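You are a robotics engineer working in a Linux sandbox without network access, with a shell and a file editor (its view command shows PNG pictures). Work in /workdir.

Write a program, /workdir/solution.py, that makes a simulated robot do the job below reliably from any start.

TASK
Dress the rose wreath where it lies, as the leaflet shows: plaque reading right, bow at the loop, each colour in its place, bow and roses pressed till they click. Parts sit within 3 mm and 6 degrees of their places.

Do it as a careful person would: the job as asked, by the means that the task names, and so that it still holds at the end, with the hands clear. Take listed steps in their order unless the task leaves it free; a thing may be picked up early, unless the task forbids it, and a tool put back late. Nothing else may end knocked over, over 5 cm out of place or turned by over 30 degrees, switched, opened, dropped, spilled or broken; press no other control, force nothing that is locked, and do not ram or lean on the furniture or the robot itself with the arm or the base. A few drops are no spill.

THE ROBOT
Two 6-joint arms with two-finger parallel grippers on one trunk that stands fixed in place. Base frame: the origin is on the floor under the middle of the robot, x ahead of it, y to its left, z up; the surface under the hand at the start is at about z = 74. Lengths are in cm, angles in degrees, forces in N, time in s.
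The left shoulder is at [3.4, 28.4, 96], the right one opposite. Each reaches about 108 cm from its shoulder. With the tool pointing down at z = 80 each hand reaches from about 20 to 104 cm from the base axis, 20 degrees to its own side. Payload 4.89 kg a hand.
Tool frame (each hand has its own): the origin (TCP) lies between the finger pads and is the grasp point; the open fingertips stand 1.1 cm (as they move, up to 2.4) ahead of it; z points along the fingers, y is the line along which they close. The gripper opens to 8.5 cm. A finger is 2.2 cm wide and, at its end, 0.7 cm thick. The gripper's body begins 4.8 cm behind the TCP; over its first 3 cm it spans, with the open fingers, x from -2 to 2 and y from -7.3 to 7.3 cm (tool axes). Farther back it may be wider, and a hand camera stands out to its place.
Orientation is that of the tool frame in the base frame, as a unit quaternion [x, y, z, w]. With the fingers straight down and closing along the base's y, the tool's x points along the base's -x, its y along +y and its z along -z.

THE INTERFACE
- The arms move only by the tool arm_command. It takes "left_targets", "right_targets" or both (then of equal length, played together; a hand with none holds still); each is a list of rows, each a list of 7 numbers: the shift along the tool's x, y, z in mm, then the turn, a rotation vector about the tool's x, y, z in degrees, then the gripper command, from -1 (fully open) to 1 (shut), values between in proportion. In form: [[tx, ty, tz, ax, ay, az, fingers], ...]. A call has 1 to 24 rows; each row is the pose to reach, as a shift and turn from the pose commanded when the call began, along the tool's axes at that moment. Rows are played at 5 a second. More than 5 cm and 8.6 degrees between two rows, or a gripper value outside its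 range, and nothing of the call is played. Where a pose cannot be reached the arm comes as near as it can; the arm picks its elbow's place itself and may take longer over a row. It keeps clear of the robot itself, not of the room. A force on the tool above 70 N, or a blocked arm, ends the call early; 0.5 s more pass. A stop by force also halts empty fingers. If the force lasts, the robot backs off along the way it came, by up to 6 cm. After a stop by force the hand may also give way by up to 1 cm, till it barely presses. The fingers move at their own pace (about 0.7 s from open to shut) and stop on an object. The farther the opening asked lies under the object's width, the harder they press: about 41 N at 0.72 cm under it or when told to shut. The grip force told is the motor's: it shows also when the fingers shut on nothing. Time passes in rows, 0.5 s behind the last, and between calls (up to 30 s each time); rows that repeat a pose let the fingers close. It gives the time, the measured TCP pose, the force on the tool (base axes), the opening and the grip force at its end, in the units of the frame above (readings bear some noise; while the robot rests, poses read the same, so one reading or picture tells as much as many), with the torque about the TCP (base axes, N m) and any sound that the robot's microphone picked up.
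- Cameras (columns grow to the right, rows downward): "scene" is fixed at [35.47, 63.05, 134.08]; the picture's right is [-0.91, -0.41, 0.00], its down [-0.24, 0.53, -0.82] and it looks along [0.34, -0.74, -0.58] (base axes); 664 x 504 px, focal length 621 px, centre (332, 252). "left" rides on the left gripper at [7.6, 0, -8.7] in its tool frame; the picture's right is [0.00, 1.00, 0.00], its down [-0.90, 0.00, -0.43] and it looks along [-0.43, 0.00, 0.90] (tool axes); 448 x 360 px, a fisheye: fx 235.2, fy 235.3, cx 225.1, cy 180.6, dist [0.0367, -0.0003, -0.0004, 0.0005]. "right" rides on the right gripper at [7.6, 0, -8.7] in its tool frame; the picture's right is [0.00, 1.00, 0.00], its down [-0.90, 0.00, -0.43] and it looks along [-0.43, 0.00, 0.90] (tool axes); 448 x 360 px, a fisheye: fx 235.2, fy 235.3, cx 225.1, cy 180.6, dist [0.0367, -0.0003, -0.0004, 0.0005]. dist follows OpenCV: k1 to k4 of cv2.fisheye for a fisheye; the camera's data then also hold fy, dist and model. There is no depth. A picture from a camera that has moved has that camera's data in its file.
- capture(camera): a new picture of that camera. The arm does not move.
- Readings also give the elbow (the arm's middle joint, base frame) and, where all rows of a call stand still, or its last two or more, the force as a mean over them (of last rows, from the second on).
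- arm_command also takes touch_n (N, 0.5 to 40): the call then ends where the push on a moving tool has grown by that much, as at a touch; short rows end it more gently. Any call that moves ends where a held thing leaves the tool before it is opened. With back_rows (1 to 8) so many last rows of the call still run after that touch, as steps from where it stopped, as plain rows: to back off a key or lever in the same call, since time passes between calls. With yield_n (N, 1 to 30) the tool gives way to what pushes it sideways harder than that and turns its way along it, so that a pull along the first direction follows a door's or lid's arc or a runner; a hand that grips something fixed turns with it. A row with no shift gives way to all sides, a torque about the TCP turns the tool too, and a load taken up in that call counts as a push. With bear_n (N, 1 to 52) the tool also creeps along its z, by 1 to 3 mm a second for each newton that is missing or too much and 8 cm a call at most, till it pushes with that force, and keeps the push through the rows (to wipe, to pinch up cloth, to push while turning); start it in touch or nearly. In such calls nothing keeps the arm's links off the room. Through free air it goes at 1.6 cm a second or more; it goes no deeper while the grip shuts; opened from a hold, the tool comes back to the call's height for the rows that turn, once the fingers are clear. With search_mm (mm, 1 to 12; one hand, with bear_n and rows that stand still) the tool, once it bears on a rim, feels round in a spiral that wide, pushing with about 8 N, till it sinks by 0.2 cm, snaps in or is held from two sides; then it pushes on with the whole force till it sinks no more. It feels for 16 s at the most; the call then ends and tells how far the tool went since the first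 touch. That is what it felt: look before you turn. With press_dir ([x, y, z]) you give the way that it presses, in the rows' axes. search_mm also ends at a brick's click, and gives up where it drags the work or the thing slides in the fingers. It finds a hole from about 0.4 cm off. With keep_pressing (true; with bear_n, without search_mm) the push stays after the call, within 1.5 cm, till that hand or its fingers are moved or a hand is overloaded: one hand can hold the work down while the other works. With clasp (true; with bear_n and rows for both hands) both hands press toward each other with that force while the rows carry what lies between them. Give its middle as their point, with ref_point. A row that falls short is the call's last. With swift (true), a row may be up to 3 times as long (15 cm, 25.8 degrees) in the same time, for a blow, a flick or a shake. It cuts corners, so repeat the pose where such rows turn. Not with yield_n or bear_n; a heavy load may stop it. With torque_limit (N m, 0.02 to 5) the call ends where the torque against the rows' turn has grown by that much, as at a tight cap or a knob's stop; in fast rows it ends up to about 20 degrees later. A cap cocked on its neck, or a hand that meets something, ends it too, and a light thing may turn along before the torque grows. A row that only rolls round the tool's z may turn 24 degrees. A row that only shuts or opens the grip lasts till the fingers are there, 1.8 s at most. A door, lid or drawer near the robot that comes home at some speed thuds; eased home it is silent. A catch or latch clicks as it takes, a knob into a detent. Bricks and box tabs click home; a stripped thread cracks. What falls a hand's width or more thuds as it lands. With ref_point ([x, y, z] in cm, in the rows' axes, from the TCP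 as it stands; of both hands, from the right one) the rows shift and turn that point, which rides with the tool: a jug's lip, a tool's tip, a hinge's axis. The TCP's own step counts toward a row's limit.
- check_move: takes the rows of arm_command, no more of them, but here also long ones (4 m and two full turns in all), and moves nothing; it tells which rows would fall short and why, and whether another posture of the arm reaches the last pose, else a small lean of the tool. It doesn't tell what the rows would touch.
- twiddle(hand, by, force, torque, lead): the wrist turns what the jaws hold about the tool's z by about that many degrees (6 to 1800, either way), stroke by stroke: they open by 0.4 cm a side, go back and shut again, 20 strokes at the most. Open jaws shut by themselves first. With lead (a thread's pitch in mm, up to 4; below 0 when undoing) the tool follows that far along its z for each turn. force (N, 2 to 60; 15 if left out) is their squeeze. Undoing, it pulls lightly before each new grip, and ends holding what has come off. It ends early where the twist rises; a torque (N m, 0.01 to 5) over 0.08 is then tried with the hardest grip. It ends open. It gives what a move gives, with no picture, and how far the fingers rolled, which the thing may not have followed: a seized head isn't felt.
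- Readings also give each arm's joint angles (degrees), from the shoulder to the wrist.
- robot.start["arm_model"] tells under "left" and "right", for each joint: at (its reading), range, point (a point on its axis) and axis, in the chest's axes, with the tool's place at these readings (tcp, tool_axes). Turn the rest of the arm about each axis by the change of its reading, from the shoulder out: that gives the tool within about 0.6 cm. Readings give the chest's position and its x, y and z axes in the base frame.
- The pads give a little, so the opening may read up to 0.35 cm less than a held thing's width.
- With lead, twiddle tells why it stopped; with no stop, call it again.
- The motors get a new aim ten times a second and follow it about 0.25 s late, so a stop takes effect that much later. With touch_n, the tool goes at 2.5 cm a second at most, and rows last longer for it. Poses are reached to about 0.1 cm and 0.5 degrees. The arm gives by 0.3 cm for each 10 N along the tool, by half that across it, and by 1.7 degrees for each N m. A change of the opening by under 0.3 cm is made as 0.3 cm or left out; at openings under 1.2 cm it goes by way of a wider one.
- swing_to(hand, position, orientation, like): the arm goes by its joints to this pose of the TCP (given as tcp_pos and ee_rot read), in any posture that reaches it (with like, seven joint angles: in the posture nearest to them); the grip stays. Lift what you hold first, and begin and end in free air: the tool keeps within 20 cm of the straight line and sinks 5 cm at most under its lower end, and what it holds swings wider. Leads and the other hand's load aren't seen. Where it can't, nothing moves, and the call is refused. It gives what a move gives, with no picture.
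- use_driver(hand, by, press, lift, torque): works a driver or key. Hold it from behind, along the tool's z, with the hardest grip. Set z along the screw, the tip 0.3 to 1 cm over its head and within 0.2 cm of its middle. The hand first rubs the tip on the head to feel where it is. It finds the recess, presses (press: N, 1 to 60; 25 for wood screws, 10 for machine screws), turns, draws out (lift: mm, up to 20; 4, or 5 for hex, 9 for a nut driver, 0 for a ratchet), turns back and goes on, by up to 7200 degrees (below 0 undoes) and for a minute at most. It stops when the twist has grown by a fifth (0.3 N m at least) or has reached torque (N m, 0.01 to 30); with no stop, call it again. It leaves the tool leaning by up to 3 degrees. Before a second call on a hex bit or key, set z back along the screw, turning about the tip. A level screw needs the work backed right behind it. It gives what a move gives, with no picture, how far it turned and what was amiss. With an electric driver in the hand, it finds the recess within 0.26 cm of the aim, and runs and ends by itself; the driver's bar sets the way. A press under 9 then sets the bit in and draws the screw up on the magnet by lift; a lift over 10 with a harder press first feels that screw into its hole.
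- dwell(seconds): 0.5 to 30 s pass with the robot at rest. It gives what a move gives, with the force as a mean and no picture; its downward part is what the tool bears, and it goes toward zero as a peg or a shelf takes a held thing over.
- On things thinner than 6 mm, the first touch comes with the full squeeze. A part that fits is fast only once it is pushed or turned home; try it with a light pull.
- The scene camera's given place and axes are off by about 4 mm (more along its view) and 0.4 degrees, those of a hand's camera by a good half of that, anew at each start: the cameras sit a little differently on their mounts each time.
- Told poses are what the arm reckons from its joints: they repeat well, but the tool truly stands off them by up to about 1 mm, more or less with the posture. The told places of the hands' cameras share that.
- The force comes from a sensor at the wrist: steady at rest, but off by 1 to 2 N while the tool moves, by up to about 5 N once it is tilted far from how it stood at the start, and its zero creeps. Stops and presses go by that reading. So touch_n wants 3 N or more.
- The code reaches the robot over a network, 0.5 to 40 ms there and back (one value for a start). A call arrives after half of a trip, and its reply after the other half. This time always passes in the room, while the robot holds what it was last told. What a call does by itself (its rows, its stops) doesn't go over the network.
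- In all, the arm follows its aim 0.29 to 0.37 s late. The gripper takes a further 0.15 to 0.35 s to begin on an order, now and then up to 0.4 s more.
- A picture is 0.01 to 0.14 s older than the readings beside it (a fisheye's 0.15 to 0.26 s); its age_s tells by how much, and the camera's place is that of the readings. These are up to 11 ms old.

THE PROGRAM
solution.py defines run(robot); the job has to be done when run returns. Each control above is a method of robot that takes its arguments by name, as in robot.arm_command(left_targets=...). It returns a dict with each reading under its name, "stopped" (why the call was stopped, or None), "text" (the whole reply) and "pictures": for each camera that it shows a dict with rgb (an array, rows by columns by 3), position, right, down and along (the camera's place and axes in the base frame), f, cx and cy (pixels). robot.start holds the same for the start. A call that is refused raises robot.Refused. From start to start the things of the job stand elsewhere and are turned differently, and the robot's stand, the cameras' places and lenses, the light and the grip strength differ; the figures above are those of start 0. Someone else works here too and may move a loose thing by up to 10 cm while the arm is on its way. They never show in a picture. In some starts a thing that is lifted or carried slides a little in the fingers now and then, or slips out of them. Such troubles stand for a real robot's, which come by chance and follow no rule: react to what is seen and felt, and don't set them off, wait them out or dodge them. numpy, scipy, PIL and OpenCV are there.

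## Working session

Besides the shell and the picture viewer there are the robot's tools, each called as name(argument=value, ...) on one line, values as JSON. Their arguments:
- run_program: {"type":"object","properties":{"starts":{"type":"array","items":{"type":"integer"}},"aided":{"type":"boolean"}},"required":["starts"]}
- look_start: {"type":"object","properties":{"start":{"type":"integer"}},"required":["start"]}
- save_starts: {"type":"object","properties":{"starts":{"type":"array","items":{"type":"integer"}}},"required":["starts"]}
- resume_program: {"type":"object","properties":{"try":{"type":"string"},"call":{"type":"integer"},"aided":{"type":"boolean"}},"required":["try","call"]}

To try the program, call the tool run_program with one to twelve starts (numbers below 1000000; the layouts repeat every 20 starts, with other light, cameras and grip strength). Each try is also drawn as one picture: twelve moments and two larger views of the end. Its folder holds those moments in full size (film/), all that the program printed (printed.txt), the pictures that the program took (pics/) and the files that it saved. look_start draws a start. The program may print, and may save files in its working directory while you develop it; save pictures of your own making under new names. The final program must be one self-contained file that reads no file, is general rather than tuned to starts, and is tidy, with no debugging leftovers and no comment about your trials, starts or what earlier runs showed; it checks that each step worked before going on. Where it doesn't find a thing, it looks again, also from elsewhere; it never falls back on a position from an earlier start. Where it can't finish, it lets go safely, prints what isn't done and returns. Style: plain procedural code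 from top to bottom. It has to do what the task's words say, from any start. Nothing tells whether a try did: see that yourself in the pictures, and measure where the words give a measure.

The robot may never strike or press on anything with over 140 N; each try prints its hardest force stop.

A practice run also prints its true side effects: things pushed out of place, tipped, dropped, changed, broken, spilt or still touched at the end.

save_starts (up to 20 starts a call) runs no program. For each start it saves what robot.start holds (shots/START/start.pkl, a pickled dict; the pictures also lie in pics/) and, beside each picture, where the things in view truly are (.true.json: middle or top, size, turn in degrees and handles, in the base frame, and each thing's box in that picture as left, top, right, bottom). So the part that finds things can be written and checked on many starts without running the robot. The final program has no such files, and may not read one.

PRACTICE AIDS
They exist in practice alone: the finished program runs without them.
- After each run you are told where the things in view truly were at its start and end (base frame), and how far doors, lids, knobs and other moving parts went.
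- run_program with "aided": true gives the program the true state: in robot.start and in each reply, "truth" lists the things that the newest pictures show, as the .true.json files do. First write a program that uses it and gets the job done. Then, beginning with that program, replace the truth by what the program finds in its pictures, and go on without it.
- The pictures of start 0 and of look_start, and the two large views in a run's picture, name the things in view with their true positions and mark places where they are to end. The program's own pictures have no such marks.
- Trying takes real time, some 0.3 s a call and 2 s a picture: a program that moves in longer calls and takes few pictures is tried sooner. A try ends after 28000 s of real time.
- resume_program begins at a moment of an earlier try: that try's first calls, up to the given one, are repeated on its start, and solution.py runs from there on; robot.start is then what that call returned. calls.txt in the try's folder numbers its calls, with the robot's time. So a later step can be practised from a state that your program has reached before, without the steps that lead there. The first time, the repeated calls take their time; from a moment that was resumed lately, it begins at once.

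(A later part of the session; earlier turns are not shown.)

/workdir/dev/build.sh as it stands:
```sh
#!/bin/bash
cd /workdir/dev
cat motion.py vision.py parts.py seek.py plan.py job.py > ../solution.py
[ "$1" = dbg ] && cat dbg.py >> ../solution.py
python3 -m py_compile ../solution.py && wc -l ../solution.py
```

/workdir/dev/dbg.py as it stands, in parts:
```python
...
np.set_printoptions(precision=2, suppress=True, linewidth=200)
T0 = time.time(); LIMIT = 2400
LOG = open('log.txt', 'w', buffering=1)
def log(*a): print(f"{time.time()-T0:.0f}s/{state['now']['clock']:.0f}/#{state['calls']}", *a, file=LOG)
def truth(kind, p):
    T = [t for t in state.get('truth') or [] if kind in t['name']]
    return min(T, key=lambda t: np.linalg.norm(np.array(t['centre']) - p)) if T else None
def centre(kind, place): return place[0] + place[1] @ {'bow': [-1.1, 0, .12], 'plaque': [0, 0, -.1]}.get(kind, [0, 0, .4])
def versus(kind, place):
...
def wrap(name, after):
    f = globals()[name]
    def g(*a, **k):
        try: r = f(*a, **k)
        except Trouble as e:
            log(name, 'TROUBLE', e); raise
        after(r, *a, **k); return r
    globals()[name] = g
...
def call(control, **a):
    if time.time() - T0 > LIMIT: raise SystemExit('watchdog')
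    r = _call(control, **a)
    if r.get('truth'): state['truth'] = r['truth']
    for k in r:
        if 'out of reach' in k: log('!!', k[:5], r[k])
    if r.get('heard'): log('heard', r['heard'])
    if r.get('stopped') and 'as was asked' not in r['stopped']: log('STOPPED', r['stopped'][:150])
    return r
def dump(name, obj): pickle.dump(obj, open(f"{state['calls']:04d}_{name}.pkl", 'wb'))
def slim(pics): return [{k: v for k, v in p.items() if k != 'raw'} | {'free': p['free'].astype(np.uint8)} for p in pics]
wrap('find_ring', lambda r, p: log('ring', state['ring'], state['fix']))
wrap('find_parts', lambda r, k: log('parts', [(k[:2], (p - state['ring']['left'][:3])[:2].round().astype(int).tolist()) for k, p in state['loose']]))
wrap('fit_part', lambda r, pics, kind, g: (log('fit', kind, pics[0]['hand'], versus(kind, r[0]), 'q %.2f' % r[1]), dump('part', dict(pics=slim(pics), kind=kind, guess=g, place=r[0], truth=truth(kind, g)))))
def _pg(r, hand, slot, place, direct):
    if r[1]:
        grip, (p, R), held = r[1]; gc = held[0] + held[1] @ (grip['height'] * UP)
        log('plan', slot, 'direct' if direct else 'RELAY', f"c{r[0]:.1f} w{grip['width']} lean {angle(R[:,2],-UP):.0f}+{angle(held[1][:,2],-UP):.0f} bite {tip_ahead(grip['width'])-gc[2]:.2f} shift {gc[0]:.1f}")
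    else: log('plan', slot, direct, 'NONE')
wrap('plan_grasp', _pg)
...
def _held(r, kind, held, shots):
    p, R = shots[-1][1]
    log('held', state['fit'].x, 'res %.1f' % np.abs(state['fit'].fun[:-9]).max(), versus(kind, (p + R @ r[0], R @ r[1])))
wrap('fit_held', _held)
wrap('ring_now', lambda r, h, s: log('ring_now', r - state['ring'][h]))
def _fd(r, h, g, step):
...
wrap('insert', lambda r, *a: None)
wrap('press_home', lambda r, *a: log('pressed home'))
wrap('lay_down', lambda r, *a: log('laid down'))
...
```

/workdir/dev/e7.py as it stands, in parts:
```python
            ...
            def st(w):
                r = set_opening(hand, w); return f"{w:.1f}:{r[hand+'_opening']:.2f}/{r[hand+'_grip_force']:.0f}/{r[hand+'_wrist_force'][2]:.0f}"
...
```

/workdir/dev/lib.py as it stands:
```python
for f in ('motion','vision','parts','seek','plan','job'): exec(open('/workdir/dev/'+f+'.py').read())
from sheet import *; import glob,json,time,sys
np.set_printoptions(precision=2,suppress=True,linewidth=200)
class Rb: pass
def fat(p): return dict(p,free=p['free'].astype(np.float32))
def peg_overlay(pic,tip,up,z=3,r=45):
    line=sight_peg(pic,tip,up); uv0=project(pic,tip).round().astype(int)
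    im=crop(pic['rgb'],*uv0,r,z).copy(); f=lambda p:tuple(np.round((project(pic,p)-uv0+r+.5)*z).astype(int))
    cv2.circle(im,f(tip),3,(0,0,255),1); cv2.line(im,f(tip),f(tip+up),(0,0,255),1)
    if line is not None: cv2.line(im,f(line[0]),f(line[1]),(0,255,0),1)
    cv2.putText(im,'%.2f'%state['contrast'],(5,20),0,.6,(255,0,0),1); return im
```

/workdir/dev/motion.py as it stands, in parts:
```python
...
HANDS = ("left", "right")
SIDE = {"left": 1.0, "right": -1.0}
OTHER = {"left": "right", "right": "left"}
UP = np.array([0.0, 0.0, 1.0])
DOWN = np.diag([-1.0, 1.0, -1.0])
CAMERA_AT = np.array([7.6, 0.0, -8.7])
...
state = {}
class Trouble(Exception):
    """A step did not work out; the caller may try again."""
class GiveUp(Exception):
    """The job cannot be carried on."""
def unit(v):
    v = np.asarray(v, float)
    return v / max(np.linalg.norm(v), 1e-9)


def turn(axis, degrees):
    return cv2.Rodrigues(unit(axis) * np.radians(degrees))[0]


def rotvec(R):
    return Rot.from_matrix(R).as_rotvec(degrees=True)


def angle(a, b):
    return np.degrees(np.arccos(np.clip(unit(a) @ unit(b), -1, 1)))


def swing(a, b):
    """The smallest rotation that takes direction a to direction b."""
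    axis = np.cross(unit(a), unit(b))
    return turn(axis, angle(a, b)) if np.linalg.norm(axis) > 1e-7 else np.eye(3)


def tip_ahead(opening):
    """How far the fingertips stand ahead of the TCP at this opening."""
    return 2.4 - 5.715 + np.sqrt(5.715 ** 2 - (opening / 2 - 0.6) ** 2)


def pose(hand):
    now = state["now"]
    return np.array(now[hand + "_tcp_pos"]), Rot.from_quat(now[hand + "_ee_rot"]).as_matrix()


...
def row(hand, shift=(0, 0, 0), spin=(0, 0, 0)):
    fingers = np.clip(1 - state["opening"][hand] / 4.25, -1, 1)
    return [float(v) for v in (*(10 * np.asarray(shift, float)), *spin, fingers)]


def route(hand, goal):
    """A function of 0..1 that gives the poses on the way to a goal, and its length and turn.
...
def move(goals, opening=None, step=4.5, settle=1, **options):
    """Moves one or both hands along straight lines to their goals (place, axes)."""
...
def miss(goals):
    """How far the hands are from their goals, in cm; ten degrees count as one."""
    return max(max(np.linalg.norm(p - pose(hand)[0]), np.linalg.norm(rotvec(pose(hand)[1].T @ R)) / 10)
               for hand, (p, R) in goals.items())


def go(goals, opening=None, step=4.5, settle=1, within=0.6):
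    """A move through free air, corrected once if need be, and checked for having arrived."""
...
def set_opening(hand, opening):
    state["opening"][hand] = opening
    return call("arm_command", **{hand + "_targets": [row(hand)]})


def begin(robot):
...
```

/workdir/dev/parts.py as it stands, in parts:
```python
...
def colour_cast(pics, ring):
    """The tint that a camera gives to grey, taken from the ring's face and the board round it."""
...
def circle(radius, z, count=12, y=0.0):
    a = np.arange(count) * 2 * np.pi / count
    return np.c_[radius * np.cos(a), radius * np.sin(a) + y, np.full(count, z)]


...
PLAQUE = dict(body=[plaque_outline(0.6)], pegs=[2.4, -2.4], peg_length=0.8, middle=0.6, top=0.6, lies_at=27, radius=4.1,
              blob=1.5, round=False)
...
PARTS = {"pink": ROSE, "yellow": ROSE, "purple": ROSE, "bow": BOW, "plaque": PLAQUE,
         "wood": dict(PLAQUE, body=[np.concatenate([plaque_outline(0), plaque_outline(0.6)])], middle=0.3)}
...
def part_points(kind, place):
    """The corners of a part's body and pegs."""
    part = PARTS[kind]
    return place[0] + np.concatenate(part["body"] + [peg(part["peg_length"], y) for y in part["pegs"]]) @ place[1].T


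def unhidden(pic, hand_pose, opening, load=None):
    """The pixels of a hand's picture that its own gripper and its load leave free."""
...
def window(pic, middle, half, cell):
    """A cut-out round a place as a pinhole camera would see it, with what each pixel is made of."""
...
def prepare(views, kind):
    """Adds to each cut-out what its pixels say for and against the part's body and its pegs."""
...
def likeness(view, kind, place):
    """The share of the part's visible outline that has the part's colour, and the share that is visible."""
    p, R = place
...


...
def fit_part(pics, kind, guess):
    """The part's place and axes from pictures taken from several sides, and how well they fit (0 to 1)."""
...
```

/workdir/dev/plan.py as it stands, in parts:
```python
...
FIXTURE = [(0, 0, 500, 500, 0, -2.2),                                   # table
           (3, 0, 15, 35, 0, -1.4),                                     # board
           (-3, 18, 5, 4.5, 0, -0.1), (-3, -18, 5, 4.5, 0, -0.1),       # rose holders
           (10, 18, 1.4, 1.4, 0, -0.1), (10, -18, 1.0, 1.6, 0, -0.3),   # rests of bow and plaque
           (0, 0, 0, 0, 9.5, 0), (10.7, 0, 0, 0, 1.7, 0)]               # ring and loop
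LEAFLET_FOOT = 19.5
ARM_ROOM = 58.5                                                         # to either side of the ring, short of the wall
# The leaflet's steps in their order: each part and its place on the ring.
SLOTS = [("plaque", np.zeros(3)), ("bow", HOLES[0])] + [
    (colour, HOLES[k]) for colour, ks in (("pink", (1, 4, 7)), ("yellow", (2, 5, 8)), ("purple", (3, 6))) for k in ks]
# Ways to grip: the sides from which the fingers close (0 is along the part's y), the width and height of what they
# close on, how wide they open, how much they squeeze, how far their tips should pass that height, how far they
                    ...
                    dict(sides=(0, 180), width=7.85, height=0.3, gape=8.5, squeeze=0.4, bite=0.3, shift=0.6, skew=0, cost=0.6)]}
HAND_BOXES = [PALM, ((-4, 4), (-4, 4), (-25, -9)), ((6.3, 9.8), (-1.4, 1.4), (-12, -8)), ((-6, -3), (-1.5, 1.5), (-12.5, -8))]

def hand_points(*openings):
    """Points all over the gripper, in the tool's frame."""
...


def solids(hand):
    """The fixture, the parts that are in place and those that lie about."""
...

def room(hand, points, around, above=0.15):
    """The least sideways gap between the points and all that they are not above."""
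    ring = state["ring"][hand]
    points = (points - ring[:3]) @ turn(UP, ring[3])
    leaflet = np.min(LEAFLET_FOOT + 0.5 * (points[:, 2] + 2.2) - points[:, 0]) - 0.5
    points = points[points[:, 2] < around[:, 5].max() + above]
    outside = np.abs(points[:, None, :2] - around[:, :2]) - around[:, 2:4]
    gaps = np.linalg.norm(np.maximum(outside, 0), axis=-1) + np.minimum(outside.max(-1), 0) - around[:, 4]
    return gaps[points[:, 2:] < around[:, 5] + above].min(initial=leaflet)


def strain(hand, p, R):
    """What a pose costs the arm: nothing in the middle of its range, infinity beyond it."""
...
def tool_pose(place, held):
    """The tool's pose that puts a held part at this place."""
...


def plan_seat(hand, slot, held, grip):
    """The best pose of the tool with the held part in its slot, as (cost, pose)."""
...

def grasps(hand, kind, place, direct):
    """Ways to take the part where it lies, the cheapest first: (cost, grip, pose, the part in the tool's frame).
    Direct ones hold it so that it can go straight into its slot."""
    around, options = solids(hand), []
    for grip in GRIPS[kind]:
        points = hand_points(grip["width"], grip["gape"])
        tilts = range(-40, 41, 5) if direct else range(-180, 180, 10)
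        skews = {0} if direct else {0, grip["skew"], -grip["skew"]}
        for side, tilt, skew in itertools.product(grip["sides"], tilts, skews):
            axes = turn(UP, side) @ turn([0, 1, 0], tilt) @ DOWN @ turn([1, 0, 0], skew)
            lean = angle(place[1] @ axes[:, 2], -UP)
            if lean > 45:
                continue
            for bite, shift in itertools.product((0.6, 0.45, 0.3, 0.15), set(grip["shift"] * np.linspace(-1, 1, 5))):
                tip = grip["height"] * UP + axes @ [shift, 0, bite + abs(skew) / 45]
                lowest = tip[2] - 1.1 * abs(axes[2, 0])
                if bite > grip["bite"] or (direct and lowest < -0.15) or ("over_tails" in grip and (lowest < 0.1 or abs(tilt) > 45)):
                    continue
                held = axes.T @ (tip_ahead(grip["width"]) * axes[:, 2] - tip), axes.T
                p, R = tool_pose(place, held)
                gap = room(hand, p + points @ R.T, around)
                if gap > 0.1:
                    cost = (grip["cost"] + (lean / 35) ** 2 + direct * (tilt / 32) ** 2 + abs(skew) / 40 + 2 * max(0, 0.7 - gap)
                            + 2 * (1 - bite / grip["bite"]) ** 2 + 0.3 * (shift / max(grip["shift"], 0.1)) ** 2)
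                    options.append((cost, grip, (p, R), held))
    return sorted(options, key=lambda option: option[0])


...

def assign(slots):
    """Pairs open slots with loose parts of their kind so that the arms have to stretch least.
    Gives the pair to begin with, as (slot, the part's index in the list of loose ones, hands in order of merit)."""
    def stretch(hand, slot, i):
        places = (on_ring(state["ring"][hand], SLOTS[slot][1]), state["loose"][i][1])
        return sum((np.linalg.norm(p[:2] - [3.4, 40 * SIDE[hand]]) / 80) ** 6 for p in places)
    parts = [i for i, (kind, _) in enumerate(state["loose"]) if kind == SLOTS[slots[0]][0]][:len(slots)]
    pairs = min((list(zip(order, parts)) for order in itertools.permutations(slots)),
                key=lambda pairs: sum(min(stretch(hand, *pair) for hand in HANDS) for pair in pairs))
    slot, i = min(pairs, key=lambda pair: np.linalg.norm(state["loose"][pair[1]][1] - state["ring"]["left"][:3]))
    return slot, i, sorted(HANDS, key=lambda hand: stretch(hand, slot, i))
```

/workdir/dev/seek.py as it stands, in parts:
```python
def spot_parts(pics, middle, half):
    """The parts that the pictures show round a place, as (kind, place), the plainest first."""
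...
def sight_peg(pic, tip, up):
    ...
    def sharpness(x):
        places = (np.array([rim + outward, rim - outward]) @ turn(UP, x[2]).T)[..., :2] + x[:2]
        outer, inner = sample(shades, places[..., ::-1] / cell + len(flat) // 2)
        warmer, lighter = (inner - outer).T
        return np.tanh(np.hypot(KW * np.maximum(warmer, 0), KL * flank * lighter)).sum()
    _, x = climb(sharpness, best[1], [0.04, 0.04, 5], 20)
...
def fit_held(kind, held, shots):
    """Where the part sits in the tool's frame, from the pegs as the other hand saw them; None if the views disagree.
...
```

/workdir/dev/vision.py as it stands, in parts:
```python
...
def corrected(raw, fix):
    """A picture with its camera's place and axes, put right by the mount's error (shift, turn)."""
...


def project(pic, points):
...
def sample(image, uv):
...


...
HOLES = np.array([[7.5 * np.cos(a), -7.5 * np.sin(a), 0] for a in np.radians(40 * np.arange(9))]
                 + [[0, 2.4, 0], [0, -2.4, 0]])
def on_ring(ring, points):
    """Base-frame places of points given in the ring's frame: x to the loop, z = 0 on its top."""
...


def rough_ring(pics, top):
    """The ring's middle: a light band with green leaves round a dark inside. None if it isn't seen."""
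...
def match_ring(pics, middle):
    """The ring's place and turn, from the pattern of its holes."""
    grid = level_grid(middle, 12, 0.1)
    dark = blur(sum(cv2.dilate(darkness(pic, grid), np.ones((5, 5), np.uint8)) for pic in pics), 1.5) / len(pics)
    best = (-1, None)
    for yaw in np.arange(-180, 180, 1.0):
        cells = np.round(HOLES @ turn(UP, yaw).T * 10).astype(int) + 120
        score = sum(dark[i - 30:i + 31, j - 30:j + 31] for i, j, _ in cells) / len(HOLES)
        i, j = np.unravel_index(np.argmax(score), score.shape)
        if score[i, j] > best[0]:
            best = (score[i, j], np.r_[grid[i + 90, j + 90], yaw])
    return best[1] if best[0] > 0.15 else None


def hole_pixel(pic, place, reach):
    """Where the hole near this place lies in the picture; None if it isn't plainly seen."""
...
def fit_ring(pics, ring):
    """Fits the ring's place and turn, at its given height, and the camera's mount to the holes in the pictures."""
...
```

```bash
cd /workdir/dev; sed -i 's/np.hypot(KW \* np.maximum(warmer, 0), KL \* flank \* lighter)/np.hypot(np.maximum(warmer, 0), 0.3 * flank * lighter)/' seek.py
python3 - <<'E'
s=open('plan.py').read()
a=s.index('# Ways to grip'); b=s.index('HAND_BOXES =')
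s=s[:a]+'''# Ways to grip: the sides from which the fingers close (0 is along the part's y), the point and the width that they
# close on, how wide they open, the steps in which they shut, how far their tips should pass the point, how far they
# may be shifted off it, how far the part may hang askew between them, and the heights on the part that the tips must
# keep between. Petals break if the fingers shut on them in one go.
ANY_SIDE = range(0, 360, 15)
GRIP = dict(sides=(0, 180), shift=0, skew=0, cost=0, between=(-9, 9))
PEG_GRIP = dict(GRIP, point=(0, 0, -0.65), width=0.5, gape=2.2, steps=[0.0], bite=0.3, shift=0.7, cost=0.3, between=(-9, -0.1))
ROSE_GRIPS = [dict(GRIP, sides=ANY_SIDE, point=(0, 0, 0.95), width=3.35, gape=4.9, steps=[3.8, 3.5, 3.2, 2.9], bite=0.6),
              dict(PEG_GRIP, sides=ANY_SIDE)]
GRIPS = {"pink": ROSE_GRIPS, "yellow": ROSE_GRIPS, "purple": ROSE_GRIPS,
         "bow": [dict(GRIP, point=(0, 0, 0.68), width=5.2, gape=6.6, steps=[5.5, 4.9], bite=0.45, shift=0.6),
                 dict(GRIP, sides=(90, 270), point=(0, 0, 0.62), width=1.3, gape=3.0, steps=[0.85], bite=0.45, cost=0.2, between=(0.1, 9)),
                 PEG_GRIP],
         "plaque": [dict(GRIP, sides=(90, 270), point=(0, 0, 0.3), width=3.55, gape=5.0, steps=[3.15], bite=0.3, shift=2.2, skew=25),
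                    dict(GRIP, point=(0, 0, 0.3), width=7.85, gape=8.5, steps=[7.45], bite=0.3, shift=0.6, cost=0.6)],
         "wood": [dict(PEG_GRIP, point=(0, y, -0.65)) for y in PLAQUE["pegs"]]}
'''+s[b:]
a=s.index('def grasps('); b=s.index('def assign')
s=s[:a]+'''def grasps(kind, place, direct):
    """Ways to take the part where it lies, the cheapest first: (cost, grip, the part in the tool's frame).
    Direct ones hold it so that it can go straight into its slot; others so that it can be laid down face up."""
    options = []
    for grip in GRIPS[kind]:
        tilts = range(-40, 41, 5) if direct else range(-180, 180, 5)
        skews = {0} if direct else {0, grip["skew"], -grip["skew"]}
        for side, tilt, skew in itertools.product(grip["sides"], tilts, skews):
            axes = turn(UP, side) @ turn([0, 1, 0], tilt) @ DOWN @ turn([1, 0, 0], skew)
            lean = angle(place[1] @ axes[:, 2], -UP)
            if lean > 48 or (grip["between"][0] > 0 and abs(tilt) > 45):
                continue
            cost = grip["cost"] + (lean / 35) ** 2 + abs(skew) / 40
            cost += (tilt / 32) ** 2 if direct else max(0, abs(tilt) - 60 - PARTS[kind]["lies_at"]) / 8
            for bite, shift in itertools.product((0.6, 0.45, 0.3, 0.15), set(grip["shift"] * np.linspace(-1, 1, 5))):
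                tip = grip["point"] + axes @ [shift, 0, bite + abs(skew) / 45]
                low, high = tip[2] + 1.1 * abs(axes[2, 0]) * np.array([-1, 1])
                if bite <= grip["bite"] and low > max(grip["between"][0], -0.15 if direct else -9) and high < grip["between"][1]:
                    options.append((cost + 2 * (1 - bite / grip["bite"]) ** 2 + 0.3 * (shift / max(grip["shift"], 0.1)) ** 2,
                                    grip, (axes.T @ (tip_ahead(grip["width"]) * axes[:, 2] - tip), axes.T)))
    return sorted(options, key=lambda option: option[0])


def plan_grasp(hand, kind, place, slot=None):
    """The best grasp within the arm's reach, for this slot or else for laying the part down: (cost, (grip, pose, held)).
    Grasps that have been tried in vain count as worse."""
    around, best, weighed = solids(hand), (np.inf, None), 0
    points = {grip["width"]: hand_points(grip["width"], grip["gape"]) for grip in GRIPS[kind]}
    for cost, grip, held in grasps(kind, place, slot is not None):
        if cost > best[0] - 0.05 or weighed > 150:
            break
        p, R = tool_pose(place, held)
        gap = room(hand, p + points[grip["width"]] @ R.T, around)
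        cost += 2 * max(0, 0.7 - gap) if gap > 0.1 else np.inf
        cost += 0.5 * sum(np.linalg.norm(p - q) < 1.5 and np.linalg.norm(rotvec(R.T @ S)) < 25 for q, S in state["tried"])
        if cost < best[0] - 0.05:
            cost += strain(hand, p, R)
            weighed += 1
        if cost < best[0] - 0.05:
            cost += 0 if slot is None else plan_seat(hand, slot, held, grip)[0]
            best = min(best, (cost, (grip, (p, R), held)), key=lambda option: option[0])
    return best


def loose_ones(kind):
    return [i for i, (other, _) in enumerate(state["loose"]) if other == kind or (kind, other) == ("plaque", "wood")]


'''+s[b:]
s=s.replace('''    parts = [i for i, (kind, _) in enumerate(state["loose"]) if kind == SLOTS[slots[0]][0]][:len(slots)]
''','''    parts = loose_ones(SLOTS[slots[0]][0])[:len(slots)]
''')
s=s.replace('''def room(hand, points, around, above=0.15):''','''def gaps(points, around):
    """The sideways gap between each point (in the ring's frame) and each solid."""
    outside = np.abs(points[:, None, :2] - around[:, :2]) - around[:, 2:4]
    return np.linalg.norm(np.maximum(outside, 0), axis=-1) + np.minimum(outside.max(-1), 0) - around[:, 4]


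def room(hand, points, around, above=0.15):''')
s=s.replace('''    outside = np.abs(points[:, None, :2] - around[:, :2]) - around[:, 2:4]
    gaps = np.linalg.norm(np.maximum(outside, 0), axis=-1) + np.minimum(outside.max(-1), 0) - around[:, 4]
    return gaps[points[:, 2:] < around[:, 5] + above].min(initial=leaflet)''','''    return gaps(points, around)[points[:, 2:] < around[:, 5] + above].min(initial=leaflet)''')
s=s.replace('''LEAFLET_FOOT = 19.5
''','''LEAFLET_FOOT, TABLE_FRONT = 19.5, -39.5
''')
open('plan.py','w').write(s)
E
cat > job.py <<'E'


# ---------------------------------------------------------------- getting about and looking

RING_TOP = 76.2
SIGHT = np.array([-0.4307, 0, 0.9025])


def picture(hand):
    raw = call("capture", camera=hand)["pictures"][hand]
    pic = corrected(dict(raw, cast=state["cast"][hand]), state["fix"][hand])
    pic["free"] = unhidden(pic, pose(hand), state["now"][hand + "_opening"], state["load"][hand])
    return pic


def travel(hand, goal, opening=None, settle=1):
    """Takes a hand to a goal in free air: straight where that way is clear, else higher up and nearer the robot."""
    points, around, step = hand_points(max(state["opening"][hand], opening or 0)), solids(hand), 4.5
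    if state["load"][hand]:
        points, opening, step = np.concatenate([points, part_points(*state["load"][hand])]), None, 2.5
    at, _, _ = route(hand, goal)
    if min(room(hand, p + points @ R.T, around, 0.6) for p, R in map(at, np.linspace(0.05, 0.95, 16))) < 0.3:
        for p, R in (pose(hand), goal):
            go({hand: (p + [-5, 0, 5], R)}, step=step, within=3)
    go({hand: goal}, None if opening is None else {hand: opening}, step, settle)


def within_reach(hand, p, R):
    """The pose, drawn towards the shoulder as far as the arm and the leaflet need."""
    points = hand_points(8.5)
    for _ in range(20):
        if strain(hand, p, R) < np.inf and room(hand, p + points @ R.T, np.array(FIXTURE)) > 1:
            break
        p = p + 1.5 * unit([30 - p[0], state["ring"][hand][1] + 30 * SIDE[hand] - p[1], 0])
    return p, R


def stand_aside(hand):
    goal = state["ring"][hand][:3] + [-20, 36 * SIDE[hand], 18], DOWN
    if miss({hand: goal}) > 1:
        travel(hand, goal, 1.5)


def look_round(hand, target, distance, zenith):
    """Pictures of a place from three sides, at this angle from overhead."""
    stand_aside(OTHER[hand])
    pics, azimuths = [], (-70, 0, 70) if pose(hand)[1][1, 0] > 0 else (70, 0, -70)
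    for azimuth in azimuths:
        R = turn(UP, azimuth) @ turn([0, 1, 0], 25.5 - zenith) @ DOWN
        travel(hand, within_reach(hand, target - R @ (distance * SIGHT + CAMERA_AT), R), 8.5, settle=3)
        pics.append(picture(hand))
    return pics


def find_ring(pics):
    """Finds the ring, feels how high it lies, and learns from its holes how each hand's camera sits on its mount."""
    middle = rough_ring(pics, RING_TOP)
    for x in (60, 75, 48):
        if middle is None:
            go({hand: (np.array([x, 18 * SIDE[hand], 108]), DOWN) for hand in HANDS}, settle=2)
            middle = rough_ring([picture(hand) for hand in HANDS], RING_TOP)
    if middle is None:
        raise GiveUp("the ring is not found")
    state["ring"] = {hand: np.r_[middle, 0] for hand in HANDS}
    for hand in HANDS:
        for distance in (20, 24, 17):
            pics = look_round(hand, middle, distance, 40)
            ring, _, error = fit_ring(pics, match_ring(pics, middle))
            if error < 1.0:
                break
        else:
            raise GiveUp("the ring's holes are not found")
        ring[2] += np.clip(press_top(hand, ring[:3], [3]), -0.5, 0.5)
        state["ring"][hand], fix, _ = fit_ring(pics, ring)
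        state["fix"][hand], middle = fix, ring[:3]
        state["cast"][hand] = colour_cast([corrected(pic["raw"], fix) for pic in pics], ring)


def note_parts(pics, middle, half):
    """Brings the list of loose parts up to date within a square round a place."""
    ring = state["ring"]["left"]
    state["loose"] = [(kind, p) for kind, p in state["loose"] if np.abs(p - middle)[:2].max() > half - 2]
    for kind, p in sorted(spot_parts(pics, np.r_[middle[:2], ring[2]], half), key=lambda part: part[0] == "wood"):
        known = [(SLOTS[slot][0], on_ring(ring, SLOTS[slot][1])) for slot in state["done"]] + state["loose"]
        x, y, _ = local = (p - ring[:3]) @ turn(UP, ring[3])
        if kind == "wood":
            known_one = any(other in ("plaque", "wood") for other, _ in known) or gaps(local[None], np.array(FIXTURE[2:6])).min() < 0.5
        else:
            known_one = any(other == kind and np.linalg.norm((p - q)[:2]) < 1.4 * PARTS[kind]["radius"] for other, q in known)
        on_table = TABLE_FRONT < x < LEAFLET_FOOT + 0.5 and abs(y) < 62
        if on_table and not known_one and np.abs(p - middle)[:2].max() < half - 1:
            state["loose"].append((kind, p))


def find_parts(kind):
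    """Looks over the board and, as long as no loose part of this kind shows, over the table round it."""
    middle, pics = state["ring"]["left"][:3], []
    for spots in (((2, 23), (-18, 20)), ((-8, 15), (-30, 16)), ((-22, 42), (2, 42))):
        for x, y in spots:
            go({hand: within_reach(hand, middle + [x + 7.6, y * SIDE[hand], 19], DOWN) for hand in HANDS},
               {hand: 8.5 for hand in HANDS}, settle=2, within=3)
            pics += [picture(hand) for hand in HANDS]
        state["loose"] = []
        note_parts(pics, middle, 42 if len(pics) < 12 else 62)
        if loose_ones(kind):
            return True
    return False


def study(hand, kind, guess):
    """The place and axes of the part of this kind that lies near the guess. It leaves the list of loose parts."""
    pics = look_round(hand, np.r_[guess[:2], state["ring"][hand][2] - 0.5], 17, 40)
    note_parts(pics, guess, 10)
    away = [np.linalg.norm((p - guess)[:2]) if other == kind else np.inf for other, p in state["loose"]]
    if min(away, default=np.inf) > 3:
        raise Trouble("the part is not where it was")
    (p, R), quality = fit_part(pics, kind, state["loose"].pop(int(np.argmin(away)))[1])
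    if quality < 0.65:
        raise Trouble("the part is not made out")
    part, tilt = PARTS[kind], angle(R[:, 2], UP)
    if part["round"]:
        axes = turn(UP, np.degrees(np.arctan2(R[1, 2], R[0, 2]))) @ turn([0, 1, 0], tilt) if tilt > 18 else np.eye(3)
    else:
        axes = R if 6 < tilt < 174 else swing(R[:, 2], np.sign(R[2, 2]) * UP) @ R
    return p + part["middle"] * (R[:, 2] - axes[:, 2]), axes


def is_there(pic, kind, place):
    """Whether the picture shows the part at this place, as far as the place can be seen."""
    view = window(pic, place[0] + PARTS[kind]["middle"] * place[1][:, 2], PARTS[kind]["radius"] + 1.3, 0.06)
    prepare([view], kind)
    alike, visible = likeness(view, kind, place)
    return alike > 0.55 or visible < 0.2


def seated(hand, slot):
    ring = state["ring"][hand]
    return on_ring(ring, SLOTS[slot][1]), turn(UP, ring[3])


def twist(hand, slot, place):
    """By how many degrees a part at this place is turned from how it should sit in the slot."""
    return 0 if PARTS[SLOTS[slot][0]]["round"] else rotvec(place[1] @ seated(hand, slot)[1].T)[2]


def is_in(hand, slot, place):
    """Whether a part at this place stands in the slot's holes."""
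    off = place[0] - seated(hand, slot)[0]
    return (np.linalg.norm(off[:2]) < 0.45 and off[2] < 0.65 and angle(place[1][:, 2], UP) < 15
            and (SLOTS[slot][0] != "plaque" or abs(twist(hand, slot, place)) < 8))


# ---------------------------------------------------------------- handling

HOPS = [(0, 0, 0)] + list(circle(0.17, 0, 6))


def feel_down(hand, goal, step):
    """Lowers the hand to its goal or to the first touch, and tells how far above the goal it is."""
    move({hand: goal}, step=step, settle=0 if step < 0.2 else 2, touch_n=3 if step < 0.2 else 4)
    return pose(hand)[0][2] - goal[0][2]


def press(hand, force):
    """Presses straight down and eases off again."""
    down = [float(v) for v in -pose(hand)[1][2]]
    for push, rows in ((force, 5), (1, 3)):
        call("arm_command", **{hand + "_targets": [row(hand)] * rows}, bear_n=push, press_dir=down)


def rise(hand, height):
    p, R = pose(hand)
    go({hand: (p + height * UP, R)}, step=1.5, settle=0, within=3)


def press_top(hand, top, forces):
    """Presses on a top with the shut fingers, harder till it clicks, and tells how much higher it is than thought."""
    p, R = top + tip_ahead(0) * UP, swing(pose(hand)[1][:, 2], -UP) @ pose(hand)[1]
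    if strain(hand, p, R) > 0.5:
        R = turn([0, 1, 0], -12) @ DOWN
        p = top - tip_ahead(0) * R[:, 2] + 0.2 * UP
    travel(hand, (p + 2.5 * UP, R), 0.0, settle=4)
    short = feel_down(hand, (p - 0.4 * UP, R), 0.18) - 0.4
    for force in forces:
        if short < 0.9 and "snap" not in state["heard"]:
            press(hand, force)
            short = pose(hand)[0][2] - p[2]
    rise(hand, 4)
    return short


def holds(hand):
    return state["load"][hand] is not None and state["now"][hand + "_opening"] > state["opening"][hand] + 0.08


def let_go(hand, back=0.0):
    """Opens the fingers a little and draws them away, first along their own line if so asked, then upwards."""
    set_opening(hand, min(8.5, state["now"][hand + "_opening"] + 1.1))
    state["load"][hand] = None
    if back:
        p, R = pose(hand)
        go({hand: (p - back * R[:, 2], R)}, step=1.0, settle=0, within=3)
    rise(hand, 5 - back)


def take(hand, kind, place, grip, goal, held):
    """Closes the fingers on a part, and notes how it sits in them."""
    p, R = goal
    state["tried"].append(goal)
    travel(hand, (p + 4.5 * UP, R), grip["gape"], settle=3)
    if not is_there(picture(hand), kind, place):
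        raise Trouble("the part has moved")
    if feel_down(hand, goal, 0.3) > 0.5:
        raise Trouble("something is in the fingers' way")
    if state["now"]["stopped"]:
        rise(hand, 0.2)
    off = R.T @ (p - pose(hand)[0])
    for opening in grip["steps"]:
        if set_opening(hand, opening)[hand + "_grip_force"] > 8:
            break
    state["load"][hand] = kind, (held[0] + off * [1, 0, 1], held[1])
    if not holds(hand):
        raise Trouble("the fingers closed on nothing")
    if abs(state["now"][hand + "_opening"] - grip["width"]) > 0.6:
        raise Trouble("the part sits wrongly in the fingers")


def free_spot(spots, enough):
    """The first of the spots that is far enough from the loose parts, else the freest."""
    return max(spots, key=lambda spot: min([enough] + [np.linalg.norm((p - spot)[:2]) for _, p in state["loose"]]))


def inspect(hand):
    """Shows the held part's pegs to the other hand's camera from several sides, over bare table, and notes how it sits."""
    kind, held = state["load"][hand]
    ring, viewer, shots = state["ring"][hand], OTHER[hand], []
    behind = free_spot([np.array([ring[0] + x, y + 10 * SIDE[hand], ring[2]]) for y in (0, -5, 5) for x in (-25, -29, -22)], 7)
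    spot, sight = behind + [0, -10 * SIDE[hand], 5], turn([1, 0, 0], 55 * SIDE[hand]) @ DOWN
    tips = held[0] - PARTS[kind]["peg_length"] * held[1][:, 2]
    try:
        for roll in (-130, -30, 120)[::1 if pose(hand)[1][1, 0] < 0 else -1] + (40, -80):
            R = turn([1, 0, 0], -35 * SIDE[hand]) @ DOWN @ turn(UP, roll)
            askew = np.clip(90 - angle(R @ held[1][:, 2], sight[:, 2]), -12, 12)
            R = turn([1, 0, 0], -askew * SIDE[hand]) @ R
            if shots:
                go({hand: (spot - R @ tips, R)}, settle=3)
            else:
                travel(hand, (spot - R @ tips, R), settle=0)
                travel(viewer, (spot - sight @ (12.5 * UP + CAMERA_AT), sight), settle=3)
            shots.append((picture(viewer), pose(hand)))
            found = fit_held(kind, held, shots) if len(shots) > 2 else None
            if found:
                state["load"][hand] = kind, found
                return
        raise Trouble("the held part's pegs are not made out")
    finally:
        stand_aside(viewer)


def ring_now(hand, slot):
    """The ring's place as its open holes show it just now, those near the slot counting most; None if none shows."""
    pic, ring, sights = picture(hand), state["ring"][hand], []
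    for hole in HOLES:
        if all(np.linalg.norm(hole - SLOTS[done][1]) > 2.5 for done in state["done"]):
            uv = hole_pixel(pic, on_ring(ring, hole), 0.7)
            if uv is not None and sample(cv2.erode(pic["free"], np.ones((9, 9))), uv[None, None])[0, 0] > 0.5:
                sights.append((hole, uv, 0.4 + 0.25 * np.linalg.norm(hole - SLOTS[slot][1])))

    def misfit(x):
        return np.r_[np.ravel([(project(pic, on_ring(ring + x, hole)) - uv) / spread for hole, uv, spread in sights]),
                     x / [1, 1, 0.001, 0.7]]
    return ring + least_squares(misfit, np.zeros(4), loss="soft_l1").x if sights else None


def insert(hand, slot, grip, hops):
    """Sets the held part's pegs into their holes and presses it home; where they stand on the wood, it hops round.
    Tells whether they went in."""
    kind, held = state["load"][hand]
    _, goal = plan_seat(hand, slot, held, grip)
    if goal is None:
        raise Trouble("the part cannot be brought to its place as it is held")
    (p, R), was, length = goal, state["ring"][hand], PARTS[kind]["peg_length"]
    for back in ((0, 0, -6.5), (-3, 0, -8), (2, 2, -9)):
        travel(hand, (p + R @ back, R), settle=3)
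        now = ring_now(hand, slot)
        if now is not None:
            spin = turn(UP, now[3] - was[3])
            p, R = now[:3] + spin @ (p - was[:3]), spin @ R
            break
    for hop in hops:
        above = {hand: (p + hop + (length + 0.45) * UP, R)}
        go(above, step=2, settle=3)
        if miss(above) > 0.05:
            go(above, settle=2)
        if not holds(hand):
            raise Trouble("the part has slipped out")
        feel_down(hand, (p + hop, R), 0.12)
        press(hand, 8)
        if "snap" in state["heard"] or pose(hand)[0][2] - p[2] < 0.5 * length:
            return True
    rise(hand, 4)
    return False


def straighten(hand, slot):
    """The bow can turn on its one peg: looks at it, and turns it square if it is not."""
    home = seated(hand, slot)
    for _ in range(3):
        place = study(hand, "bow", home[0])
        if not is_in(hand, slot, place):
            raise Trouble("the bow is not in its place")
        if abs(twist(hand, slot, place)) < 2.5:
            return
        place = home[0], turn(UP, twist(hand, slot, place)) @ home[1]
        _, plan = plan_grasp(hand, "bow", place, slot)
        if plan is None:
            break
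        take(hand, "bow", place, *plan)
        go({hand: tool_pose(home, plan[2])}, settle=3)
        press(hand, 8)
        let_go(hand)
    raise Trouble("the bow does not sit square")


def secure(hand, slot):
    """Presses a part that stands in its holes till it clicks, unless it has, and checks that it sits right."""
    kind = SLOTS[slot][0]
    if "snap" not in state["heard"]:
        top = seated(hand, slot)[0] + PARTS[kind]["top"] * UP
        if abs(press_top(hand, top, [6] if kind == "plaque" else [10, 17])) > 0.35:
            raise Trouble("the part is not down in its place")
    if kind == "bow":
        straighten(hand, slot)
    elif not is_there(picture(hand), kind, seated(hand, slot)):
        raise Trouble("the part is not seen in its place")
    state["done"].append(slot)


def lay_down(hand):
    """Lays the held part on the bare table, no more tilted than it lies by itself, and with room all round."""
    kind, held = state["load"][hand]
    ring, around, options = state["ring"][hand], solids(hand), []
    points, load = hand_points(state["opening"][hand], min(8.5, state["opening"][hand] + 1.5)), part_points(kind, held)
    spot = free_spot([np.array([ring[0] - 24, ring[1] / 2 + y * SIDE[hand], ring[2] - 2.2]) for y in (10, 18, 2, 26, -6)], 9)
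    for lean, yaw in itertools.product(range(-63, 64, 7), range(0, 360, 15)):
        R = turn([1, 0, 0], lean) @ turn(UP, yaw) @ DOWN
        up = R @ held[1][:, 2]
        bottom = (load @ R.T)[:, 2].min()
        fall = max(0, 0.3 + bottom - (points @ R.T)[:, 2].min())
        p = np.r_[(spot - R @ held[0])[:2], spot[2] + fall - bottom]
        if room(hand, p + points @ R.T, around) > 0.5:
            options.append(((lean / 60) ** 2 + max(0, angle(up, UP) - PARTS[kind]["lies_at"]) / 10 + abs(up[0]) + fall, p, R))
    options = [(cost + strain(hand, p, R), p, R) for cost, p, R in sorted(options, key=lambda option: option[0])[:30]]
    if not options:
        raise Trouble("there is no room to lay the part down")
    _, p, R = min(options, key=lambda option: option[0])
    travel(hand, (p + 4 * UP, R))
    feel_down(hand, (p - 0.2 * UP, R), 0.3)
    let_go(hand, 2.5)
    state["loose"].append(("plaque" if kind == "wood" else kind, spot + 1.5 * UP))


def dress(slots):
    """Brings one loose part to one of these slots or, if it lies awkwardly, to where it can be taken better."""
    slot, i, hands = assign(slots)
    kind, guess = state["loose"][i]
    state["heard"] = ""
    for hand in hands:
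        place = study(hand, kind, guess)
        for other in slots:
            if is_in(hand, other, place):
                return secure(hand, other)
        cost, plan = plan_grasp(hand, kind, place, slot)
        direct = cost < (4 if guess[0] < state["ring"][hand][0] - 20 else 2.3)
        if not direct:
            _, plan = plan_grasp(hand, kind, place)
        if plan:
            break
    else:
        raise Trouble("the part cannot be gripped where it lies")
    take(hand, kind, place, *plan)
    rise(hand, 4)
    if not direct:
        return lay_down(hand)
    for hops in (HOPS[:1], HOPS, HOPS):
        inspect(hand)
        if insert(hand, slot, plan[0], hops):
            let_go(hand)
            return secure(hand, slot)
    raise Trouble("the peg does not find its hole")


def free_hands():
    """After a mishap: gets both hands clear and puts down what is still held."""
    for hand in HANDS:
        if not holds(hand):
            state["load"][hand] = None
        if pose(hand)[0][2] < state["ring"][hand][2] + 5:
            if not holds(hand):
                set_opening(hand, min(8.5, max(state["now"][hand + "_opening"], state["opening"][hand] + 1)))
            rise(hand, 5)
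    for hand in HANDS:
        if holds(hand):
            stand_aside(OTHER[hand])
            lay_down(hand)


def fill(kind):
    """Fills all the slots of one kind, looking afresh after each mishap."""
    for _ in range(12):
        slots = [slot for slot, (other, _) in enumerate(SLOTS) if other == kind and slot not in state["done"]]
        try:
            free_hands()
            if not slots or not (loose_ones(kind) or find_parts(kind)):
                return
            dress(slots)
        except Trouble as trouble:
            print(f"{kind}: {trouble}; looking again")
            state["loose"] = [part for i, part in enumerate(state["loose"]) if i not in loose_ones(kind)]


def look_over():
    """Looks the wreath over, and strikes from the list of what is done all that no longer sits right."""
    hand = "left" if state["ring"]["left"][1] > 0 else "right"
    free_hands()
    pics = look_round(hand, on_ring(state["ring"][hand], [2, 0, 0]), 21, 28)
    for slot in list(state["done"]):
        kind, home = SLOTS[slot][0], seated(hand, slot)
        right = sum(is_there(pic, kind, home) for pic in pics) > 1
        if right and kind == "bow":
            right = abs(twist(hand, slot, fit_part(pics, kind, home[0])[0])) < 4
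        if not right:
            state["done"].remove(slot)


def withdraw():
    """Lays down what is still held, if need be just where it is, and takes both hands back to where they began."""
    state["calls"] = 0
    for hand in HANDS:
        try:
            free_hands()
        except Trouble:
            if holds(hand):
                p, R = pose(hand)
                feel_down(hand, (np.r_[p[:2], state["ring"][hand][2] - 1], R), 0.4)
                let_go(hand)
    for hand in HANDS:
        stand_aside(hand)
    go(state["home"], within=3)


def run(robot):
    begin(robot)
    try:
        find_ring([corrected(pic, np.zeros(6)) for pic in robot.start["pictures"].values()])
        for _ in range(3):
            if len(state["done"]) < len(SLOTS):
                for kind in ("plaque", "bow", "pink", "yellow", "purple"):
                    fill(kind)
                look_over()
    except (GiveUp, Trouble, robot.Refused) as reason:
        print("stopped:", reason)
    try:
        if state["ring"]:
            withdraw()
    except (GiveUp, Trouble, robot.Refused) as reason:
        print("the hands are not back:", reason)
    missing = [kind for slot, (kind, _) in enumerate(SLOTS) if slot not in state["done"]]
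    print("not done: " + ", ".join(missing) if missing else "the wreath is dressed")
E
python3 - <<'E'
def edit(f, *pairs):
    s=open(f).read()
    for a,b in pairs:
        assert s.count(a)==1,(f,a,s.count(a))
        s=s.replace(a,b)
    open(f,'w').write(s)
edit('vision.py',('    return best[1] if best[0] > 0.15 else None\n','    return best[1]\n'))
edit('dbg.py',
("T = [t for t in state.get('truth') or [] if kind in t['name']]","T = [t for t in state.get('truth') or [] if kind.replace('wood', 'plaque') in t['name']]"),
("'plaque': [0, 0, -.1]}","'plaque': [0, 0, -.1], 'wood': [0, 0, -.1]}"),
("log('fit', kind, pics[0]['hand'], ","log('fit', kind, "),
("def _pg(r, hand, slot, place, direct):","def _pg(r, hand, kind, place, slot=None):\n    direct = slot is not None"),
("(grip['height'] * UP)","np.array(grip['point'])"),
("log('plan', slot, 'direct'","log('plan', hand, slot, 'direct'"),
("else: log('plan', slot,","else: log('plan', hand, slot,"),
("    p, R = shots[-1][1]\n","    p, R = shots[-1][1]\n    if r is None: return log('held NONE', len(shots))\n"),
("log('ring_now', r - state['ring'][h])","log('ring_now', None if r is None else r - state['ring'][h])"),
("wrap('press_home', lambda r, *a: log('pressed home'))","wrap('press_top', lambda r, *a: log('top %.2f' % r))\nwrap('look_over', lambda r: log('LOOKED OVER', state['done']))\nwrap('free_hands', lambda r: None)"),
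("LIMIT = 2400","LIMIT = 3000"),
("""log('ring', state['ring'], state['fix'])""","""log('ring', *state['ring'].values(), *state['fix'].values())"""),
("wrap('find_parts', lambda r, k: log(","_np = note_parts\ndef note_parts(pics, middle, half):\n    if half > 20 and state['calls'] > 50: dump('over', dict(pics=slim(pics), ring=state['ring'], done=state['done'], truth=state.get('truth')))\n    _np(pics, middle, half)\nwrap('find_parts', lambda r, k: log("),
("    if r.get('truth'): state['truth'] = r['truth']","    if r.get('truth'): state['truth'] = r['truth']"))
E
./build.sh dbg
cat > t21.py <<'E'
exec(open('lib.py').read())
from scipy.spatial import cKDTree
rb=Rb(); rb.start=load('../shots/13/start.pkl'); begin(rb)
for C in ([70.9,8.5,76.2],[61,-6.5,76.2],[76,8.5,76.2]):
  state['ring']={h:np.r_[C,0] for h in HANDS}
  for hand in HANDS:
    spot=np.array([C[0]-25,0,C[2]+5]); sight=turn([1,0,0],55*SIDE[hand])@DOWN; vp=spot-sight@(12.5*UP+CAMERA_AT); V=vp+hand_points(1.5)@sight.T
    out=[]
    for tilt in (0,25,-25):
      held=(np.array([0,0,2.6]),(turn([0,1,0],tilt)@DOWN).T); tips=held[0]-held[1][:,2]; ds=[];zs=[];obl=[];st=[]
      for roll in range(-130,121,10):
        R = turn([1, 0, 0], -35 * SIDE[hand]) @ DOWN @ turn(UP, roll)
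        a0=90-angle(R @ held[1][:, 2], sight[:, 2]); askew = np.clip(a0, -12, 12); R = turn([1, 0, 0], -askew * SIDE[hand]) @ R
        P=spot-R@tips+hand_points(3.3)@R.T; ds.append(cKDTree(V).query(P)[0].min()); zs.append(P[:,2].min()); obl.append(abs(90-angle(R @ held[1][:, 2], sight[:, 2]))); st.append(strain(hand,spot-R@tips,R))
      out.append(f'{min(ds):.1f} z{min(zs):.1f} o{max(obl):.0f} s{max(st):.1f}')
    print(C,hand,out,'viewer z %.1f'%V[:,2].min(),strain(OTHER[hand],vp,sight))
E
python3 t21.py
```

```text
1374 ../solution.py
[70.9, 8.5, 76.2] left ['2.8 z80.8 o0 s0.2', '1.4 z80.0 o37 s0.2', '1.4 z80.0 o37 s0.2'] viewer z 80.1 0.0012244136587744765
[70.9, 8.5, 76.2] right ['2.8 z80.8 o0 s0.2', '1.4 z80.0 o37 s0.2', '1.4 z80.0 o37 s0.2'] viewer z 80.1 0.0012442926971543507
[61, -6.5, 76.2] left ['2.8 z80.8 o0 s0.2', '1.4 z80.0 o37 s0.2', '1.4 z80.0 o37 s0.2'] viewer z 80.1 0.001890921328378893
[61, -6.5, 76.2] right ['2.8 z80.8 o0 s0.2', '1.4 z80.0 o37 s0.2', '1.4 z80.0 o37 s0.2'] viewer z 80.1 0.0019188805813613336
[76, 8.5, 76.2] left ['2.8 z80.8 o0 s0.2', '1.4 z80.0 o37 s0.2', '1.4 z80.0 o37 s0.2'] viewer z 80.1 0.00100917142690091
[76, 8.5, 76.2] right ['2.8 z80.8 o0 s0.2', '1.4 z80.0 o37 s0.2', '1.4 z80.0 o37 s0.2'] viewer z 80.1 0.0010259099917115091
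```

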